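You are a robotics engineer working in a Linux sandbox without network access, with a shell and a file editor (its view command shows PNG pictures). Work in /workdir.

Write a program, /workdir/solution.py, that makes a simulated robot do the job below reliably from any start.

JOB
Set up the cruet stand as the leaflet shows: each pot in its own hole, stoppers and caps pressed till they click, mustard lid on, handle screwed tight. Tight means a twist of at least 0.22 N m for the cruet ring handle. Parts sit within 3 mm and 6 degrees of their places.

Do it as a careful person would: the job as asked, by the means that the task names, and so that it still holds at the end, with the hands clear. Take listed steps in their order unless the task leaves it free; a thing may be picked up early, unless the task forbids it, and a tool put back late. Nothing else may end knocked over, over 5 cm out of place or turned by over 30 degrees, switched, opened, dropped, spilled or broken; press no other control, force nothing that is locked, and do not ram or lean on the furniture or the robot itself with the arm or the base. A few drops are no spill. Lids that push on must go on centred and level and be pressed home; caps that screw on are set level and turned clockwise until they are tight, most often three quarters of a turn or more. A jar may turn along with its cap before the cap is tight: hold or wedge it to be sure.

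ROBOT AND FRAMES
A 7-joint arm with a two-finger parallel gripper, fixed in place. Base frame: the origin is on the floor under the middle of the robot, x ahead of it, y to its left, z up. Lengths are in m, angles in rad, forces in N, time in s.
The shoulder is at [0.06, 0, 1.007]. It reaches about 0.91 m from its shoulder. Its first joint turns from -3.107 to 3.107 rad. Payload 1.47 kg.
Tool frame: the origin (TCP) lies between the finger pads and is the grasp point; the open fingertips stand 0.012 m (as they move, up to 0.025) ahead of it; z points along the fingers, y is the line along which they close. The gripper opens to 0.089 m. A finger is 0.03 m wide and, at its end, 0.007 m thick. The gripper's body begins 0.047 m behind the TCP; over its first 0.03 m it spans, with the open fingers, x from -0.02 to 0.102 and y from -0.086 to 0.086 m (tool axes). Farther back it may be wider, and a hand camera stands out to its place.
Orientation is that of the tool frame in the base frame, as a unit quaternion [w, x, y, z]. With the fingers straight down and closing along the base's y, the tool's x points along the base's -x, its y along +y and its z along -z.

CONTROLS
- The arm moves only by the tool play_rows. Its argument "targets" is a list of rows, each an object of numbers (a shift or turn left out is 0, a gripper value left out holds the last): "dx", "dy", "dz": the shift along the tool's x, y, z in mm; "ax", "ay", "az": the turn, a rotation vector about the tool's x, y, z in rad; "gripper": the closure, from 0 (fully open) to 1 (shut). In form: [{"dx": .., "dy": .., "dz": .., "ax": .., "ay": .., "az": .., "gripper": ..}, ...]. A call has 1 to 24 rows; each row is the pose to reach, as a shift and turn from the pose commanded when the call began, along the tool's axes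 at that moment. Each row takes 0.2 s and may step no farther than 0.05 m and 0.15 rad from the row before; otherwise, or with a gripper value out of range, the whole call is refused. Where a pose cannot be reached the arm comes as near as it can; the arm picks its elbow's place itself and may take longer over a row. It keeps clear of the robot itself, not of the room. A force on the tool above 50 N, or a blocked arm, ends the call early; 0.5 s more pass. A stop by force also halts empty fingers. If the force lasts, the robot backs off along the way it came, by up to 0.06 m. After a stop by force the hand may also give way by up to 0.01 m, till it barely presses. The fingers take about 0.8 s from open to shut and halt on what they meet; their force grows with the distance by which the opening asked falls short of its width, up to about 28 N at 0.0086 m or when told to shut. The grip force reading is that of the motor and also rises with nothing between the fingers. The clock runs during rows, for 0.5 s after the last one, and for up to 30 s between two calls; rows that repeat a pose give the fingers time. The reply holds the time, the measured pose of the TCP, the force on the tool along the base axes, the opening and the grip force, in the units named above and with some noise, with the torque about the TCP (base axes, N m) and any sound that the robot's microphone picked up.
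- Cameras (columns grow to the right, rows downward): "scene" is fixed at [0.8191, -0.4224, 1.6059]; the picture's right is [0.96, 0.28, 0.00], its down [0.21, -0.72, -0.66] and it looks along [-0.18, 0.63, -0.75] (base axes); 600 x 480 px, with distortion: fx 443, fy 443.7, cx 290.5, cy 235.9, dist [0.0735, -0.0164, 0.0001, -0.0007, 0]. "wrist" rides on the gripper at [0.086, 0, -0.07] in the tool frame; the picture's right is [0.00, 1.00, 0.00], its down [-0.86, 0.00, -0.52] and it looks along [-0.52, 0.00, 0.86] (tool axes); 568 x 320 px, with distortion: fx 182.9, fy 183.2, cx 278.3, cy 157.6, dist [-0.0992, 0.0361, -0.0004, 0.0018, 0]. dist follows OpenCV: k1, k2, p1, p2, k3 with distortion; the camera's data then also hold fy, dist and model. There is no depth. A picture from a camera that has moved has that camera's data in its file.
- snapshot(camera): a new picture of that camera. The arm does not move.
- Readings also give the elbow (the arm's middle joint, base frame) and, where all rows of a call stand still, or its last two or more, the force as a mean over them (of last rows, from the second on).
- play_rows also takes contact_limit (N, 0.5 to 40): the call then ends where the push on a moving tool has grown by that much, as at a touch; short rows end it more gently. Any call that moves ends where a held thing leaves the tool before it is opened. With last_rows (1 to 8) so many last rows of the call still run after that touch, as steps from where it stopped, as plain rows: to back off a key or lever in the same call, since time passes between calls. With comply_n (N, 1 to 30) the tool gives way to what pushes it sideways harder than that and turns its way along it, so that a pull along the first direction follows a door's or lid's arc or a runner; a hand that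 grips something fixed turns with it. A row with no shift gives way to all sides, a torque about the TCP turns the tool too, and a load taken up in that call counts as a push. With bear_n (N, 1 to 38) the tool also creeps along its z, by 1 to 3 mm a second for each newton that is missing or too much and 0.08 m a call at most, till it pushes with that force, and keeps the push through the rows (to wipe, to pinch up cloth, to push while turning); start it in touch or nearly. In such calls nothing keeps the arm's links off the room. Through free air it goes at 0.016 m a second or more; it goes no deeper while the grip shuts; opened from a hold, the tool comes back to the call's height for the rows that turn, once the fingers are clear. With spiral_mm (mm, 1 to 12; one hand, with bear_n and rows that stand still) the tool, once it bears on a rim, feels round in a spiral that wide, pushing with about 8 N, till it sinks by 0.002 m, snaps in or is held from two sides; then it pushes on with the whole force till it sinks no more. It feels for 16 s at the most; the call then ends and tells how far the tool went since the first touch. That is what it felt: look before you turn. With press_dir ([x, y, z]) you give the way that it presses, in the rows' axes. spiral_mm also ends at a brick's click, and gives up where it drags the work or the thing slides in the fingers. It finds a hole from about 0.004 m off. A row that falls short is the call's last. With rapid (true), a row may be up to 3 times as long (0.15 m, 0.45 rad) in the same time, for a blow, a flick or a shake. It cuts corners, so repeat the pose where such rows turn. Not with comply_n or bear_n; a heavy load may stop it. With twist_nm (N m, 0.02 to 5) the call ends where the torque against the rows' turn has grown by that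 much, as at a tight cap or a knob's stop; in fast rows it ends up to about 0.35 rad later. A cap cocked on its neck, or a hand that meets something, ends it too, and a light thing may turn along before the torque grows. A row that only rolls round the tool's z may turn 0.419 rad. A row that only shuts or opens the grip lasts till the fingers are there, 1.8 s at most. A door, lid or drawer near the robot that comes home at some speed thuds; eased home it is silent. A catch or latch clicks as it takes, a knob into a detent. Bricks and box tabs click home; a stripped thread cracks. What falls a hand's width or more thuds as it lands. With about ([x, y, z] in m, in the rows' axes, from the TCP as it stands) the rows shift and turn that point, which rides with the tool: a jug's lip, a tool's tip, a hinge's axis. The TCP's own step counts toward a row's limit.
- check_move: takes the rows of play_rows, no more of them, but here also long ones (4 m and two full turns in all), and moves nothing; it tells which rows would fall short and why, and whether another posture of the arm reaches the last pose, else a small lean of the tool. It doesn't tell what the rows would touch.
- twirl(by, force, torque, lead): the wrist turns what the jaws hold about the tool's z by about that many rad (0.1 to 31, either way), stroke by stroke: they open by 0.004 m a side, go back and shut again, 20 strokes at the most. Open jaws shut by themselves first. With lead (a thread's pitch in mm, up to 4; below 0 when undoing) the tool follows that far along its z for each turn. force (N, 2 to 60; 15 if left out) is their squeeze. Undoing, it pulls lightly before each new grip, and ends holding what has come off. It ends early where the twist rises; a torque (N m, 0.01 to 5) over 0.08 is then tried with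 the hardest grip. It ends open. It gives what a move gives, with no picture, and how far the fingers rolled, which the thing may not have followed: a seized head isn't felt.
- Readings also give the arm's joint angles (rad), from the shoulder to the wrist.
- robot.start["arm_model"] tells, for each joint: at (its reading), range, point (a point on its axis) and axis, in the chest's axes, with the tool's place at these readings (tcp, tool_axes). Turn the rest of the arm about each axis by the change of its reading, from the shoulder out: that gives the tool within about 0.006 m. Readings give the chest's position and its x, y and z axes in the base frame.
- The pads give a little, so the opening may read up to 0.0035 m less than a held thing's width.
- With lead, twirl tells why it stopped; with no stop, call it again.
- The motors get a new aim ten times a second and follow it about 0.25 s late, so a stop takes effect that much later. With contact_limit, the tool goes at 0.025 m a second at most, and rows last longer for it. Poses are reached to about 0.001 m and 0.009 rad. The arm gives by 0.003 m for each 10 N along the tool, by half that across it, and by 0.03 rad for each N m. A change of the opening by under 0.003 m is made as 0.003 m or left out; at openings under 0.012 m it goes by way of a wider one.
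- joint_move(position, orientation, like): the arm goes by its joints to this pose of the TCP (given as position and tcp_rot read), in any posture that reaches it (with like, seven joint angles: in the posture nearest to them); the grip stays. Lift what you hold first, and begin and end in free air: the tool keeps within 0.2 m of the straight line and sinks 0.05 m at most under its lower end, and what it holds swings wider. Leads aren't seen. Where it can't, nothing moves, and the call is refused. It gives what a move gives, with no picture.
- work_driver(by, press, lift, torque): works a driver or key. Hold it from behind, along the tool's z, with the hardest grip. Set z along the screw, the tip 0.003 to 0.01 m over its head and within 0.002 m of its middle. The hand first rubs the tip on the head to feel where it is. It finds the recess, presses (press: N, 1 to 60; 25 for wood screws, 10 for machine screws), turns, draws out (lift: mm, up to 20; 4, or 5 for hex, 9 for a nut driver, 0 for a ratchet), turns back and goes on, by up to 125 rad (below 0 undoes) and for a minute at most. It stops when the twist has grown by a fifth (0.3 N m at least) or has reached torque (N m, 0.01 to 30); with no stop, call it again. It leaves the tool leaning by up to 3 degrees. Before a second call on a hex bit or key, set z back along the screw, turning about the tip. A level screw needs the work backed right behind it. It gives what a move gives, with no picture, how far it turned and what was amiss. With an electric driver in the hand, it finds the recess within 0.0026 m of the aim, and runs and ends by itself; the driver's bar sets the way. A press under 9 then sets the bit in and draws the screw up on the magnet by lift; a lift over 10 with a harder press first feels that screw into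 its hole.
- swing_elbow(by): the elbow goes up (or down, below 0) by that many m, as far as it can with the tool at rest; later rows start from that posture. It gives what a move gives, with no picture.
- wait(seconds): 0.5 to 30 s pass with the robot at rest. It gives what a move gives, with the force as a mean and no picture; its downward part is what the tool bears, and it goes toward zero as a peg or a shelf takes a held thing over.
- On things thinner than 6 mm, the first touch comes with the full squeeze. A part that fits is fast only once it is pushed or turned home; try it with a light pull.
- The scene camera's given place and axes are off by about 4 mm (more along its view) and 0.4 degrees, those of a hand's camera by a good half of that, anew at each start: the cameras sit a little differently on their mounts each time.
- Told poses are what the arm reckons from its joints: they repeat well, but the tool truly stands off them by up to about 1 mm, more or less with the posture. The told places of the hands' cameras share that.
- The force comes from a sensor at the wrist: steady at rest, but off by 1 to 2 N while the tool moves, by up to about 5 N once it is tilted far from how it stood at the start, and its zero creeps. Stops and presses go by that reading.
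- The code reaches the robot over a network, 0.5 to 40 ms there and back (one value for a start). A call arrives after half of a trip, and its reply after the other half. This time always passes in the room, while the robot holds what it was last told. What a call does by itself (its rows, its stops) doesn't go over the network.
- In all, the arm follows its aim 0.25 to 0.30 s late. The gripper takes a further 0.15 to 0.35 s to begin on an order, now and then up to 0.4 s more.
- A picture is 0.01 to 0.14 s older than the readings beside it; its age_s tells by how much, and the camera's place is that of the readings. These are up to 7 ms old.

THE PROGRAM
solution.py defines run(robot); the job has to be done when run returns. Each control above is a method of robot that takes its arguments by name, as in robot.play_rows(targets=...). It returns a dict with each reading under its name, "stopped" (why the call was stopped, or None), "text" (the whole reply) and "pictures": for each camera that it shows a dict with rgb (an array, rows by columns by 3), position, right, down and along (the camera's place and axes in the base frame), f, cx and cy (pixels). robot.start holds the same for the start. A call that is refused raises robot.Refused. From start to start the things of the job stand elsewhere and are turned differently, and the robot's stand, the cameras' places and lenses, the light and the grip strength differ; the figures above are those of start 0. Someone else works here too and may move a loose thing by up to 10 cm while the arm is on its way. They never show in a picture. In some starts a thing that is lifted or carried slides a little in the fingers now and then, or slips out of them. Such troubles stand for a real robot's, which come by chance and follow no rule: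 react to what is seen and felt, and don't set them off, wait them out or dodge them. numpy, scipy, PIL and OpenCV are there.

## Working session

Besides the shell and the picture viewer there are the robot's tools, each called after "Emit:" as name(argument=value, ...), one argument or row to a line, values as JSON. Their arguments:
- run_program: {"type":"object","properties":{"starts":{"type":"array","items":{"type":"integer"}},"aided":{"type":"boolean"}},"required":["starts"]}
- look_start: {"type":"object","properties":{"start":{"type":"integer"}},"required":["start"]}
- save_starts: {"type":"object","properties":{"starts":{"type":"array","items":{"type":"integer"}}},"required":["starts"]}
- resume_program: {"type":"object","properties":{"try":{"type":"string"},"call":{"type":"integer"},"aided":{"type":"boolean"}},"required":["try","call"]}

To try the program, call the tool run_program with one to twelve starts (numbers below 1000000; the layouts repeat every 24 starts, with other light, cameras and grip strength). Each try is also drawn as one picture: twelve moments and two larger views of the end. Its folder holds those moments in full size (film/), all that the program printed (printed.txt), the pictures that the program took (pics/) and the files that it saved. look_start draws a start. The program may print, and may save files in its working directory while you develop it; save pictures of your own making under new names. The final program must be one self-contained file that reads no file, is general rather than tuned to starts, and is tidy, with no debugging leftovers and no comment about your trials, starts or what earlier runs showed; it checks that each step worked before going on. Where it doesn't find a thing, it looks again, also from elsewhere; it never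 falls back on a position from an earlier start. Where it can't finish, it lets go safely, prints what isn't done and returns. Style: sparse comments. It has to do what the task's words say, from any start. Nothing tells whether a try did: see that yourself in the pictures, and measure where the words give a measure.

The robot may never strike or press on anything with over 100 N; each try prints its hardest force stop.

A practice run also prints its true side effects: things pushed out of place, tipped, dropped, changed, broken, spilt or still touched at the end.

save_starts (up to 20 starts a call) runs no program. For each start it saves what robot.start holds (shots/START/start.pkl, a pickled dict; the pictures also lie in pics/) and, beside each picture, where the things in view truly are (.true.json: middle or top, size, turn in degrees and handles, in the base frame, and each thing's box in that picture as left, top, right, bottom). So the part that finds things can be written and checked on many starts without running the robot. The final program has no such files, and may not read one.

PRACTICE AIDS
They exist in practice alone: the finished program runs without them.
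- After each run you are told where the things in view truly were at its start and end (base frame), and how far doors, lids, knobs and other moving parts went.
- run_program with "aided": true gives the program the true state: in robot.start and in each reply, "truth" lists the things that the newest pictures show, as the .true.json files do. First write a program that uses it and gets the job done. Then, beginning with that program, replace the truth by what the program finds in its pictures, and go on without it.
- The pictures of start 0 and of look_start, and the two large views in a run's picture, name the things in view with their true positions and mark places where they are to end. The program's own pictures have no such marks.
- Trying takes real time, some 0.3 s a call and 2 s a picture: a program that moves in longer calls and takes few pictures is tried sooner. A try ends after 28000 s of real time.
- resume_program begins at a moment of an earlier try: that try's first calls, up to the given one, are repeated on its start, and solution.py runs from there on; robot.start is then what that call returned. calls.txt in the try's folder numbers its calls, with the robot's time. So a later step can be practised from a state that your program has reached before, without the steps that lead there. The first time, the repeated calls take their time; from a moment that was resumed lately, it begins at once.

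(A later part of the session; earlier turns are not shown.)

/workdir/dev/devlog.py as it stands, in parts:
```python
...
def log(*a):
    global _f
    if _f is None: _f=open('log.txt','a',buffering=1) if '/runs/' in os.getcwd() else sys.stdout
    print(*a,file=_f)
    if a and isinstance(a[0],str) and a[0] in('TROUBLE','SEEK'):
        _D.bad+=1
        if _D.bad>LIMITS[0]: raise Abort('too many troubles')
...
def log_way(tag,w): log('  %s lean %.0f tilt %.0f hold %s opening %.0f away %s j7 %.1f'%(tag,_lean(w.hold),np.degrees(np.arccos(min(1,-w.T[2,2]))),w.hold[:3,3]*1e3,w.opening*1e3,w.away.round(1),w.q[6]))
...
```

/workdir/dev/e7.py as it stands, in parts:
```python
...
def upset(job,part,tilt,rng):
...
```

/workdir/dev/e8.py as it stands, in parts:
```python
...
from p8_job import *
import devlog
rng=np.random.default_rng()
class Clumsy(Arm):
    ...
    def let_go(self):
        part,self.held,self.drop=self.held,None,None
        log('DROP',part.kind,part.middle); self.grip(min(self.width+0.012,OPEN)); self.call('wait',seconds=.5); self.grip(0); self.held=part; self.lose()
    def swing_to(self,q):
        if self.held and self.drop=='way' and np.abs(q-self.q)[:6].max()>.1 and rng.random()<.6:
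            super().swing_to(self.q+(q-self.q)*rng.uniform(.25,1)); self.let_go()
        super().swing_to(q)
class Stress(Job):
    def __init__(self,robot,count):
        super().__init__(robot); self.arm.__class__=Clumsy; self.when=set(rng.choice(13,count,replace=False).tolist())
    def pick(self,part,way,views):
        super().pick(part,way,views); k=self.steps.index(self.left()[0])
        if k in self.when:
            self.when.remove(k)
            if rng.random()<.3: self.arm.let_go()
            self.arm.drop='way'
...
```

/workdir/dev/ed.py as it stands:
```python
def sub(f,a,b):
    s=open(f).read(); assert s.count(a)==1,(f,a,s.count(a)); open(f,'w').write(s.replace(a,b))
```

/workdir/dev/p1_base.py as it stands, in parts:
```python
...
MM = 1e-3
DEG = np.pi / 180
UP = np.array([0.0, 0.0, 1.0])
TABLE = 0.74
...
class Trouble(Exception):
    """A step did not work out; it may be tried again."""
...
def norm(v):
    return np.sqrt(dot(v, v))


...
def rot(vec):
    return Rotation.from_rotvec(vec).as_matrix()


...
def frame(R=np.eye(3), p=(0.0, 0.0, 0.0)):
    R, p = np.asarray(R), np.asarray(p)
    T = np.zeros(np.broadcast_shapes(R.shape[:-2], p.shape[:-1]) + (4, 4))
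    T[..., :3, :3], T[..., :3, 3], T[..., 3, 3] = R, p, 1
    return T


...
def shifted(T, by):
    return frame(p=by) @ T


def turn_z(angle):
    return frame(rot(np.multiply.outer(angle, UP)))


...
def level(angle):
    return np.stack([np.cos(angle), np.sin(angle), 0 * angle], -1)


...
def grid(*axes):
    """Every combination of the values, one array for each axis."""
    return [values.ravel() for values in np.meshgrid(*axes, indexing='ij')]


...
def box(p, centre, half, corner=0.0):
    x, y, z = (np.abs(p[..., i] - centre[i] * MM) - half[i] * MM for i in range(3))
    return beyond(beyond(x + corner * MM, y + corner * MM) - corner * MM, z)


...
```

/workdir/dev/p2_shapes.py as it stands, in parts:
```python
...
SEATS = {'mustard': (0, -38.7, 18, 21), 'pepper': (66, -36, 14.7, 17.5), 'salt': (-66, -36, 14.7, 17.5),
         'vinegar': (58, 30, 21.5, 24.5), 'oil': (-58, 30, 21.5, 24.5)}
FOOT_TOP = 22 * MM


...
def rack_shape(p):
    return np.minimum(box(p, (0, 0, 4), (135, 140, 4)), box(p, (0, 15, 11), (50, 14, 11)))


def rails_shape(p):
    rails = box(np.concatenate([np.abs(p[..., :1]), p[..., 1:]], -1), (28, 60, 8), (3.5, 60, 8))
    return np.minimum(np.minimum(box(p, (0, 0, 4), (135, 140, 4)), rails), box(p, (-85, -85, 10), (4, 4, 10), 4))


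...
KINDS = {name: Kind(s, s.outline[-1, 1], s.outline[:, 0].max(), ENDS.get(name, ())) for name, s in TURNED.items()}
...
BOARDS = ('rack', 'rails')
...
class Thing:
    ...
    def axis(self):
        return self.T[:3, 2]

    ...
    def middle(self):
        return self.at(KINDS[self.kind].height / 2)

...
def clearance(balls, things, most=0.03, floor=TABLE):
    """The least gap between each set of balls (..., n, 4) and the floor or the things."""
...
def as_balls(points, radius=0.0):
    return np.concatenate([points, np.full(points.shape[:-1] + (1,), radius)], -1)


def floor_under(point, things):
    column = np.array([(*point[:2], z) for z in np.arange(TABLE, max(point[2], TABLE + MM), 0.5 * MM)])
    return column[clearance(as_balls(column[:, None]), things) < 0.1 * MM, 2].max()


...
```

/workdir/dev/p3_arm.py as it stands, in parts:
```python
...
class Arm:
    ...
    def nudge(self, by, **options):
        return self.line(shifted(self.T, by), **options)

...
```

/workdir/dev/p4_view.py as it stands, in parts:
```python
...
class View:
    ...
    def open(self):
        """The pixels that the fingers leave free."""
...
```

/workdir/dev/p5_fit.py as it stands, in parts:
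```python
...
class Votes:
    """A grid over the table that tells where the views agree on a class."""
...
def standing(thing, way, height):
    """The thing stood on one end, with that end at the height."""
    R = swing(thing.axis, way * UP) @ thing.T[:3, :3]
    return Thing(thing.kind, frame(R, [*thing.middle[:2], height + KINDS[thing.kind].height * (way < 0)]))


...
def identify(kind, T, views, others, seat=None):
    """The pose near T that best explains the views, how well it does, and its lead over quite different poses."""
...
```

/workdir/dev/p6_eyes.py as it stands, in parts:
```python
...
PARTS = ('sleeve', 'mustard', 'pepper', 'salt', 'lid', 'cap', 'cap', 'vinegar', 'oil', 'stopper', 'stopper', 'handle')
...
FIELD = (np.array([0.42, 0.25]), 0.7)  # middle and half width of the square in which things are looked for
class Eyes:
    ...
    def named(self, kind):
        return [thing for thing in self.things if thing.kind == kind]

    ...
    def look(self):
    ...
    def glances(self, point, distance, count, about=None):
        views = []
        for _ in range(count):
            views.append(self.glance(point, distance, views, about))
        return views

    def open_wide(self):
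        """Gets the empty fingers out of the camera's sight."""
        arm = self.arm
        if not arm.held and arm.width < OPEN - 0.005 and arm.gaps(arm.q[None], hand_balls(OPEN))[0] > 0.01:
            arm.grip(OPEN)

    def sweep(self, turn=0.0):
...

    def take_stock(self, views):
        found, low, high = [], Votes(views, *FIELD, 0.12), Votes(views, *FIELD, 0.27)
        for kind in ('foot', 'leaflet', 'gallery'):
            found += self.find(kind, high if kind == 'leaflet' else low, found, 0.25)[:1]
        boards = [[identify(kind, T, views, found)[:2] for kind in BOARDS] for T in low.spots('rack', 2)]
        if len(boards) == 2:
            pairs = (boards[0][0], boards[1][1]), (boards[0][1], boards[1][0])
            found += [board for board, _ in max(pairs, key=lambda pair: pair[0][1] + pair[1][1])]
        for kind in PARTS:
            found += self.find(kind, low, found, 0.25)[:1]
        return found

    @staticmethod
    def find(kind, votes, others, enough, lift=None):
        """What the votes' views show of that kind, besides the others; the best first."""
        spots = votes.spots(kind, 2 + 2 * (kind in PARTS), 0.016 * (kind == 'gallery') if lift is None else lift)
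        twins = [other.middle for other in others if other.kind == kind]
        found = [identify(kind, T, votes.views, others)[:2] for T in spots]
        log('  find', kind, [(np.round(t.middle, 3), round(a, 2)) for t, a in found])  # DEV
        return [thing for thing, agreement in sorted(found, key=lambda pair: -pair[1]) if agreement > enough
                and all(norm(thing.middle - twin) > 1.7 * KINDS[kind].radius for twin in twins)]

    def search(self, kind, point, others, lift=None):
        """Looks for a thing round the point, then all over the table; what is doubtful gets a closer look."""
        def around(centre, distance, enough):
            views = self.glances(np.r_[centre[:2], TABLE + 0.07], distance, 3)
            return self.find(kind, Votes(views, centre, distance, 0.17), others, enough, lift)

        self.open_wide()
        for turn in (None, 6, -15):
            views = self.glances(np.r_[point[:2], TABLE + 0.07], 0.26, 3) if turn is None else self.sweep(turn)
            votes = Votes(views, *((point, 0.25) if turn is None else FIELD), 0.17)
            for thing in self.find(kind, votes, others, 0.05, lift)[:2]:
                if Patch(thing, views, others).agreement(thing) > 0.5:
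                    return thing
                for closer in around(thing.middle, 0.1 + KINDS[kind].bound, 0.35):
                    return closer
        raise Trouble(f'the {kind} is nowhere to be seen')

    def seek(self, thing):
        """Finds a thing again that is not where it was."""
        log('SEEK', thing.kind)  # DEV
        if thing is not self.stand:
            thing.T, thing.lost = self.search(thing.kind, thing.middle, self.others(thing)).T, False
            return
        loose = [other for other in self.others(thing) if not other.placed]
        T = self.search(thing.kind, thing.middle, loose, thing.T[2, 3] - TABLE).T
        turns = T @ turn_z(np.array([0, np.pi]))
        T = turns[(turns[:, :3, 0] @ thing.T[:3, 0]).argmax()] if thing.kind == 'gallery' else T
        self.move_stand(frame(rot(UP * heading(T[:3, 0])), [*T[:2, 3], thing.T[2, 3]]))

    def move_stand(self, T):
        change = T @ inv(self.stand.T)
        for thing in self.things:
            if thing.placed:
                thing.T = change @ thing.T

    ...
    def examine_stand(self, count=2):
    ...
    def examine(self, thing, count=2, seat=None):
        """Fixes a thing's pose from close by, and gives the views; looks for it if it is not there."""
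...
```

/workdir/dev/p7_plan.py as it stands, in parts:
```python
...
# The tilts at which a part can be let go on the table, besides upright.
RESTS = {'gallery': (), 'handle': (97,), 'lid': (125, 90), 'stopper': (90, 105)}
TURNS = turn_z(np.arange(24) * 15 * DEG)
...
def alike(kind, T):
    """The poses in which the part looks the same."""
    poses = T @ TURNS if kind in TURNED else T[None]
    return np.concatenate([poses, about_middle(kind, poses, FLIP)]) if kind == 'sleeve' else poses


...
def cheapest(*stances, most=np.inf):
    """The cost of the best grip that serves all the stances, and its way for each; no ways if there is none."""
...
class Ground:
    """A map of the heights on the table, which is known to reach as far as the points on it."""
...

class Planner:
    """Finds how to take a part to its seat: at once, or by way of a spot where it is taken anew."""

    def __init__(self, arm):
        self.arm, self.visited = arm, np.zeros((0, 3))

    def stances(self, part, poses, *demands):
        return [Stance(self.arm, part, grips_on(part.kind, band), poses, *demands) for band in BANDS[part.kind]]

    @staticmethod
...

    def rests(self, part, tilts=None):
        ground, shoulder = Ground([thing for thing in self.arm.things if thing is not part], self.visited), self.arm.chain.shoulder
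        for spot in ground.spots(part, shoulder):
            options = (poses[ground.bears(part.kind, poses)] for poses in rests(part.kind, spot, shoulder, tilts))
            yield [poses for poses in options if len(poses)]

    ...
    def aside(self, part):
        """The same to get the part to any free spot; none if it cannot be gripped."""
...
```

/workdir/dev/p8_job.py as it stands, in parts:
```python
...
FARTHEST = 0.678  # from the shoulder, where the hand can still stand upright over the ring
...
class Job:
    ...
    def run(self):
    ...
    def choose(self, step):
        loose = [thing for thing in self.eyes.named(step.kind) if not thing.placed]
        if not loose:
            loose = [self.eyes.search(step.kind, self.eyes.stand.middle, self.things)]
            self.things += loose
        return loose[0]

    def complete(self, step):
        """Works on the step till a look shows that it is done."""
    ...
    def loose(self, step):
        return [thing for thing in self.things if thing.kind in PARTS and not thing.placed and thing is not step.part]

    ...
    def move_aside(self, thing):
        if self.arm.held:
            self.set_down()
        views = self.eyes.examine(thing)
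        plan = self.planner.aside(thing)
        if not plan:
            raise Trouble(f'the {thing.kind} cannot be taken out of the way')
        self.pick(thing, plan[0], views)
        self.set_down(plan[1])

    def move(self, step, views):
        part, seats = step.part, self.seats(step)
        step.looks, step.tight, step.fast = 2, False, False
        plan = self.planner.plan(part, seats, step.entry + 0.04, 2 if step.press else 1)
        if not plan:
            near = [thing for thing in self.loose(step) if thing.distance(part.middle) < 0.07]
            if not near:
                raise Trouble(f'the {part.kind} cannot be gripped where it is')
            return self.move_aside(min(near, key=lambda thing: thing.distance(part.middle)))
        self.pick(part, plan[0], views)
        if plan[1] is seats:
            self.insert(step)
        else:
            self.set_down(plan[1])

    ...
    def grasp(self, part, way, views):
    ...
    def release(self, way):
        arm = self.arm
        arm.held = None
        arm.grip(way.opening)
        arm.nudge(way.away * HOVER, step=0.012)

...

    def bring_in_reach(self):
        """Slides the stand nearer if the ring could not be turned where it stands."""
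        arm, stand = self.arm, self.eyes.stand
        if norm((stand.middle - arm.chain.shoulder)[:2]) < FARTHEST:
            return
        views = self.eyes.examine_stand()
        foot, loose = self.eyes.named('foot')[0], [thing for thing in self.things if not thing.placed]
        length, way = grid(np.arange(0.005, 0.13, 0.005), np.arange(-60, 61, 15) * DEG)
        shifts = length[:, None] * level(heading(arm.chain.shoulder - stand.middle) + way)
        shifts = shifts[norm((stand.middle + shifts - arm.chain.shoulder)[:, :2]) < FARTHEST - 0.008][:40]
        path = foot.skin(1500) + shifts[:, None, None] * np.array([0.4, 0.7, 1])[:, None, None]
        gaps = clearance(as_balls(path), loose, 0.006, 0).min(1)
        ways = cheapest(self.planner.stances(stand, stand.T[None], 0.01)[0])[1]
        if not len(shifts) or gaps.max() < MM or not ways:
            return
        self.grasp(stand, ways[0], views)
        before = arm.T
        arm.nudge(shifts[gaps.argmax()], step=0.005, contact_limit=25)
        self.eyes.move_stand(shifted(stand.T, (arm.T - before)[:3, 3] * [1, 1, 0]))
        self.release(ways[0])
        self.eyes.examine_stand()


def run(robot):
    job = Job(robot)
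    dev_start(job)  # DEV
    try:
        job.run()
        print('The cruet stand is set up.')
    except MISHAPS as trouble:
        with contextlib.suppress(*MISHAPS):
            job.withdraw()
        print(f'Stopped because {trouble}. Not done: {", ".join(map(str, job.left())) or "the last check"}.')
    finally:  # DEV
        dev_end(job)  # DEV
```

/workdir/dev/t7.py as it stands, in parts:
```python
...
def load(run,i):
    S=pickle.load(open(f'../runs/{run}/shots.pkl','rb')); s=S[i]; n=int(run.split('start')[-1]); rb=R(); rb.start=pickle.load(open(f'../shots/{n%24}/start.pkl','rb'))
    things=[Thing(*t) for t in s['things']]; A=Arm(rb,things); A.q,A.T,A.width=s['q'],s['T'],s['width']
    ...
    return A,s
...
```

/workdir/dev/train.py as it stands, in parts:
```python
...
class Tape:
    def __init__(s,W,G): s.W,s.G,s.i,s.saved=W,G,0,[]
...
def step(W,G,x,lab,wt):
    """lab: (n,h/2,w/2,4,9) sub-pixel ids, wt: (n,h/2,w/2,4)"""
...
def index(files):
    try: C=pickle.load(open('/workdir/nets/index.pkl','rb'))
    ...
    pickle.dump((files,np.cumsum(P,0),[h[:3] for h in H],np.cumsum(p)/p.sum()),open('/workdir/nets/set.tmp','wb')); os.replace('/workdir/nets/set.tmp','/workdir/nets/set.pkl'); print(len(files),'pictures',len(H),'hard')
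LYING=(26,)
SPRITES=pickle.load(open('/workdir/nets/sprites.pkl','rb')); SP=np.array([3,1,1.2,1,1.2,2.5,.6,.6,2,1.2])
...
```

```bash
cd /workdir/dev; export OPENBLAS_NUM_THREADS=1; python3 - <<'EOF'
from ed import sub
s=open('p6_eyes.py').read()
a=s.index('    def take_stock(self'); b=s.index('    def seek(self')
s=s[:a]+'''    def take_stock(self, views):
        def add(kind, votes):
            found.extend(thing for thing, agreement in self.find(kind, votes, found)[:1] if agreement > 0.25)

        found, low = [], Votes(views, *FIELD, 0.12)
        add('foot', low)
        add('leaflet', Votes(views, *FIELD, 0.27))
        add('gallery', low)
        boards = [[identify(kind, T, views, found)[:2] for kind in BOARDS] for T in low.spots('rack', 2)]
        if len(boards) == 2:
            pairs = (boards[0][0], boards[1][1]), (boards[0][1], boards[1][0])
            found.extend(board for board, _ in max(pairs, key=lambda pair: pair[0][1] + pair[1][1]))
        for kind in PARTS:
            add(kind, low)
        return found

    @staticmethod
    def find(kind, votes, others, lift=None):
        """What may be of that kind in the votes' views, besides the others, and how well it fits; the best first."""
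        spots = votes.spots(kind, 2 + 2 * (kind in PARTS), 0.016 * (kind == 'gallery') if lift is None else lift)
        twins = [other.middle for other in others if other.kind == kind]
        found = [identify(kind, T, votes.views, others)[:2] for T in spots]
        log('  find', kind, [(np.round(t.middle, 3), round(float(a), 2)) for t, a in found])  # DEV
        return [(thing, agreement) for thing, agreement in sorted(found, key=lambda pair: -pair[1])
                if all(norm(thing.middle - twin) > 1.7 * KINDS[kind].radius for twin in twins)]

    def around(self, point, distance):
        top = np.r_[point[:2], floor_under(point + UP * 0.07, self.things) + 0.015]
        return Votes(self.glances(top, distance, 3), point, distance, 0.17)

    def search(self, kind, point, others, lift=None):
        """Looks for a thing round the point, then all over the table; what is doubtful gets a closer look."""
        self.open_wide()
        for turn in (None, 6, -15):
            votes = self.around(point, 0.27) if turn is None else Votes(self.sweep(turn), *FIELD, 0.17)
            for thing, agreement in self.find(kind, votes, others, lift)[:2]:
                if 0.03 < agreement < 0.5:
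                    closer = self.find(kind, self.around(thing.middle, 0.125 + KINDS[kind].bound), others, lift)
                    thing, agreement = closer[0] if closer else (thing, 0)
                if agreement > 0.35:
                    return thing
        raise Trouble(f'the {kind} is nowhere to be seen')

'''+s[b:]
open('p6_eyes.py','w').write(s)

# propped cap
sub('p7_plan.py',"RESTS = {'gallery': (), 'handle'","RESTS = {'gallery': (), 'cap': (), 'handle'")
sub('p7_plan.py','''class Planner:
''','''def props(boards, ground, shoulder):
    """Poses of a cap on its side with its top on a board's edge; on a flat place it would roll onto its top."""
    along, side = grid(np.arange(-0.1, 0.11, 0.04), np.arange(4))
    places = np.c_[np.array(BOARD_HALF)[side % 2] * MM + 0.016, along, np.full(len(side), 0.0215)]
    poses = np.concatenate([board.T @ turn_z(side * 90 * DEG) @ frame(rot([0, -90 * DEG, 0]), places) for board in boards])
    cells = ground.cells(poses[:, :3, 3])
    score = np.minimum(ground.room[cells], 0.09) + np.minimum(ground.inland[cells], 0.05)
    score -= 0.25 * np.abs(norm((poses[:, :3, 3] - shoulder)[:, :2]) - 0.52)
    free = np.flatnonzero((ground.room[cells] > 0.04) & (ground.inland[cells] > 0.015))
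    return [T @ TURNS for T in poses[free[np.argsort(-score[free])]]]


class Planner:
''')
sub('p7_plan.py','''        ground, shoulder = Ground([thing for thing in self.arm.things if thing is not part], self.visited), self.arm.chain.shoulder
        for spot in ground.spots(part, shoulder):
''','''        ground, shoulder = self.ground([part]), self.arm.chain.shoulder
        boards = [thing for thing in self.arm.things if thing.kind in BOARDS]
        if part.kind == 'cap' and part.axis[2] < -0.5 and boards and not tilts:
            yield props(boards, ground, shoulder)
        for spot in ground.spots(part, shoulder):
''')
sub('p7_plan.py','''    def rests(self, part, tilts=None):
''','''    def ground(self, without):
        return Ground([thing for thing in self.arm.things if thing not in without], self.visited)

    def rests(self, part, tilts=None):
''')
sub('p2_shapes.py','''FOOT_TOP = 22 * MM
''','''BOARD_HALF = (135, 140, 4)
''')
sub('p2_shapes.py','np.minimum(box(p, (0, 0, 4), (135, 140, 4)), box(p, (0, 15','np.minimum(box(p, (0, 0, 4), BOARD_HALF), box(p, (0, 15')
sub('p2_shapes.py','np.minimum(box(p, (0, 0, 4), (135, 140, 4)), rails)','np.minimum(box(p, (0, 0, 4), BOARD_HALF), rails)')

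# sliding the stand
sub('p8_job.py','''        views = self.eyes.examine(thing)
        plan = self.planner.aside(thing)
        if not plan:
            raise Trouble(f'the {thing.kind} cannot be taken out of the way')
''','''        views = self.eyes.examine(thing)
        plan = self.planner.aside(thing)
        if not plan and self.make_room(thing):
            views = self.eyes.examine(thing)
            plan = self.planner.aside(thing)
        if not plan:
            raise Trouble(f'the {thing.kind} cannot be gripped where it is')
''')
sub('p8_job.py','''            near = [thing for thing in self.loose(step) if thing.distance(part.middle) < 0.07]
            if not near:
                raise Trouble(f'the {part.kind} cannot be gripped where it is')
            return self.move_aside(min(near, key=lambda thing: thing.distance(part.middle)))
''','''            near = [thing for thing in self.loose(step) if thing.distance(part.middle) < 0.07]
            return self.move_aside(min(near, key=lambda thing: thing.distance(part.middle), default=part))
''')
s=open('p8_job.py').read()
a=s.index('    def bring_in_reach(self'); b=s.index('def run(robot)')
s=s[:a]+'''    def bring_in_reach(self):
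        """Slides the stand nearer if the ring could not be turned where it stands."""
        def distance(shifts):
            return norm((self.eyes.stand.middle + shifts - self.arm.chain.shoulder)[..., :2])

        if distance(0) > FARTHEST:
            self.slide_stand(lambda shifts: distance(shifts) < FARTHEST - 0.008)

    def make_room(self, thing):
        """Slides the stand away from a thing that lies too close beside it."""
        def gap(shifts):
            return foot.distance(thing.skin(100) - shifts[:, None]).min(1)

        foot = self.eyes.named('foot')[0]
        beside = foot.distance(np.r_[thing.middle[:2], TABLE + 0.01]) > 0 and gap(np.zeros((1, 3)))[0] < 0.045
        return beside and self.slide_stand(lambda shifts: gap(shifts) > 0.05)

    def slide_stand(self, serves):
        """Slides the stand by a short, free shift that serves the purpose; tells whether there was one."""
        arm, views = self.arm, self.eyes.examine_stand()
        stand, mounted = self.eyes.stand, [thing for thing in self.things if thing.placed]
        length, bearing = grid(np.arange(0.005, 0.13, 0.005), np.arange(24) * 15 * DEG)
        shifts, ground, skin = length[:, None] * level(bearing), self.planner.ground([]), self.eyes.named('foot')[0].skin(1500)
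        shifts = shifts[serves(shifts) & (ground.inland[ground.cells(skin + shifts[:, None])].min(1) > 0)][:60]
        if not len(shifts):
            return False
        path = skin + shifts[:, None, None] * np.array([0.4, 0.7, 1])[:, None, None]
        gaps = clearance(as_balls(path), [thing for thing in self.things if not thing.placed], 0.006, 0).min(1)
        for grip in [stand] + [thing for thing in mounted if thing.kind in SEATS] if gaps.max() > MM else ():
            for way in cheapest(self.planner.stances(grip, alike(grip.kind, grip.T), 0.01)[0])[1]:
                self.grasp(grip, way, views)
                before = arm.T
                arm.nudge(shifts[gaps.argmax()], step=0.005, contact_limit=25)
                self.eyes.move_stand(shifted(stand.T, (arm.T - before)[:3, 3] * [1, 1, 0]))
                self.release(way)
                self.eyes.examine_stand()
                return True
        return False


'''+s[b:]
open('p8_job.py','w').write(s)
EOF
grep -n "FOOT_TOP" *.py; cat > t18.py <<'EOF'
from t7 import *
import time
A,s=load('030_start360',85); P=Planner(A); cap=[t for t in A.things if t.kind=='cap' and not t.placed][0]; print(cap.middle,cap.axis)
host=next(t for t in A.things if t.kind=='salt'); seats=host.T@frame(p=UP*.056)@TURNS
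t0=time.time(); print([ (T[0,:3,3].round(3)) for T in next(P.rests(cap))]); plan=P.plan(cap,seats,.048,2); print(time.time()-t0); log_way('pick',plan[0]); print(plan[1][0])
A,s=load('030_start363',165); P=Planner(A); h=[t for t in A.things if t.kind=='handle'][0]
for g in [t for t in A.things if t.placed and t.kind in list(SEATS)+['gallery']]:
    c,w=cheapest(P.stances(g,alike(g.kind,g.T),.01)[0]); print(g.kind,c); w and log_way('',w[0])
EOF
python3 t18.py
```

```text
[0.535 0.045 0.758] [ 0.579 -0.816  0.002]
[array([0.535, 0.045, 0.74 ])]
  plan cap direct 7.9 best 7.9 
3.5170023441314697
  pick lean 80 tilt 10 hold [-18.401  -0.     15.644] opening 54 away [0. 0. 1.] j7 0.8
[[-1.    -0.007 -0.     0.515]
 [ 0.007 -1.    -0.     0.218]
 [-0.    -0.     1.     0.818]
 [ 0.     0.     0.     1.   ]]
gallery 1.5718413490227716
   lean 10 tilt 10 hold [-8.431 -0.    36.242] opening 35 away [ 0. -0.  1.] j7 0.2
mustard inf
pepper inf
salt inf
vinegar 0.8929964389901686
   lean 40 tilt 40 hold [-40.068  -0.     54.105] opening 67 away [ 0. -0.  1.] j7 2.2
oil 0.8930075004570238
   lean 40 tilt 40 hold [-40.068  -0.     54.105] opening 67 away [-0.  0.  1.] j7 0.0
```

```bash
cd /workdir/dev; export OPENBLAS_NUM_THREADS=1; sed -i "s/030_start360',85/030_start360',86/" t18.py; cat > t19.py <<'EOF'
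from t7 import *
import time
for run,i in [('030_start360',86),('030_start361',75),('030_start362',85),('030_start364',80),('030_start365',85),('030_start366',75),('030_start367',85),('030_start368',95),('030_start370',85),('030_start371',69)]:
    A,s=load(run,i); A.held=None; P=Planner(A); cap=[t for t in A.things if t.kind=='cap' and not t.placed]
    if not cap: print(run,'none'); continue
    cap=cap[0]; cap.T=standing(cap,-1,floor_under(cap.middle*[1,1,0]+UP*.76,[t for t in A.things if t is not cap])).T
    host=next(t for t in A.things if t.kind=='salt'); seats=host.T@frame(p=UP*.056)@TURNS
    t0=time.time(); print(run,cap.middle,len(next(P.rests(cap))),'props'); plan=P.plan(cap,seats,.048,2); print('  %.0f s'%(time.time()-t0))
    if plan: log_way('pick',plan[0]); print('  ',plan[1][0][:3,2:].T.ravel())
EOF
python3 t19.py
```

```text
030_start360 [0.551 0.03  0.749] 9 props
  plan cap direct inf best 13.2 staged
  4 s
  pick lean -130 tilt 50 hold [-1.021 -0.    15.837] opening 54 away [0. 0. 1.] j7 0.2
   [ 0.706 -0.708  0.     0.569  0.027  0.761]
030_start361 [0.397 0.407 0.757] 14 props
  plan cap direct inf best 13.6 staged
  5 s
  pick lean 150 tilt 30 hold [-3.25   0.    14.386] opening 43 away [0. 0. 1.] j7 0.8
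   [ 0.707  0.707  0.     0.459 -0.015  0.761]
030_start362 [0.207 0.425 0.757] 18 props
  plan cap direct inf best 13.2 staged
  5 s
  pick lean -130 tilt 50 hold [-1.021 -0.    15.837] opening 54 away [ 0. -0.  1.] j7 2.9
   [ 0.722  0.692  0.     0.542 -0.031  0.761]
030_start364 [0.309 0.365 0.749] 5 props
  plan cap direct inf best 13.9 staged
  3 s
  pick lean -120 tilt 60 hold [-6.371 -0.    16.765] opening 43 away [-0. -0.  1.] j7 2.6
   [-0.707  0.707  0.     0.275  0.321  0.761]
030_start365 [0.045 0.518 0.749] 19 props
  plan cap direct inf best 13.2 staged
  5 s
  pick lean -130 tilt 50 hold [-1.021 -0.    15.837] opening 54 away [-0.  0.  1.] j7 2.5
   [ 0.785 -0.619  0.     0.508  0.107  0.761]
030_start366 [0.449 0.313 0.749] 11 props
  plan cap direct inf best 20.0 staged
  1 s
  pick lean 180 tilt 0 hold [ 6.     0.    11.015] opening 54 away [-0. -0.  1.] j7 -1.7
   [-0.    -0.    -1.     0.365  0.505  0.766]
030_start367 [0.246 0.453 0.757] 17 props
  plan cap direct inf best 13.5 staged
  5 s
  pick lean 140 tilt 40 hold [ 1.822  0.    15.036] opening 54 away [-0.  0.  1.] j7 2.6
   [ 0.706 -0.708  0.     0.555  0.224  0.761]
030_start368 [0.217 0.379 0.757] 16 props
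  plan cap direct inf best 13.2 staged
  5 s
  pick lean -110 tilt 70 hold [-5.892 -0.    15.292] opening 54 away [-0. -0.  1.] j7 -2.8
   [ 0.75  -0.661  0.     0.056  0.604  0.762]
030_start370 [0.555 0.348 0.769] 11 props
  plan cap direct inf best 20.0 staged
  1 s
030_start371 [0.296 0.446 0.757] 12 props
  plan cap direct inf best 13.2 staged
  4 s
  pick lean -130 tilt 50 hold [-1.021 -0.    15.837] opening 54 away [ 0. -0.  1.] j7 0.1
   [0.764 0.645 0.    0.493 0.105 0.761]
```

```bash
cd /workdir/dev; export OPENBLAS_NUM_THREADS=1; python3 - <<'EOF'
from ed import sub
sub('e8.py','import devlog\n','import devlog,e7\n')
sub('e8.py','''        super().__init__(robot); self.arm.__class__=Clumsy;''','''        super().__init__(robot); self.flip=6+rng.integers(2); self.arm.__class__=Clumsy;''')
sub('e8.py','''    def pick(self''','''    def complete(self,step):
        if self.steps.index(step)==self.flip:
            self.flip=None; step.part=self.choose(step); log('DROP on purpose on its side'); when,self.when=self.when,set()
            try: e7.upset(self,step.part,90,rng)
            finally: self.when=when
        super().complete(step)
    def pick(self''')
sub('e8.py','rng.random()<.3: self.arm.let_go()','rng.random()<.1: self.arm.let_go()')
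sub('e8.py','rng.uniform(.25,1)','rng.uniform(.35,1)')
sub('train.py','LYING=(26,)','LYING=(26,30,31)')
EOF
python3 -c "import e8"; cat /tmp/l1.txt | cut -c1-200
cat > chain.sh <<'EOF'
#!/bin/bash
export OPENBLAS_NUM_THREADS=1; cd /workdir/dev
python3 mk3.py ../nets/n10.pkl 1 ../runs/030_start{366,367,368,369,370,371} > /tmp/l2.txt 2>&1
while pgrep -f 'mk3.py' >/dev/null; do sleep 5; done
python3 mine.py ../nets/n10.pkl > /tmp/mine.txt 2>&1
python3 sprites.py; python3 train.py > /tmp/train11.txt 2>&1
python3 train.py ../nets/n11.pkl 30000 0.0011 2 ../nets/n10.pkl >> /tmp/train11.txt 2>&1
EOF
nohup nice -n 5 ./chain.sh >/dev/null 2>&1 &
sleep 240
```

```text
030_start360 297 [-1.6 -1.4  1.5] [-1.   6.5 -4.1] med 0.66 y0 -0.4 sd 0.8 sleeve/20 0.69 oil/90 0.90 vinegar/90 0.89 salt/90 0.83 cap/19 0.83 cap/95 0.00 NONE cap cap/95 0.00 cap/95 0.00
 140s
030_start361 147 [-2.2 -1.5  2.8] [-4.6  2.5 -0.2] med 0.52 y0 -0.1 sd 0.3 lid/31 0.83 vinegar/90 0.95 stopper/61 0.62
 74s
030_start362 169 [-0.4 -0.7 -4.4] [ 0.5  4.2 -4.1] med 0.43 y0 -0.7 sd 0.4 oil/90 0.90 pepper/90 0.86 pepper/90 0.86 pepper/90 0.85 pepper/90 0.87 salt/90 0.79 oil/90 0.91
 89s
```

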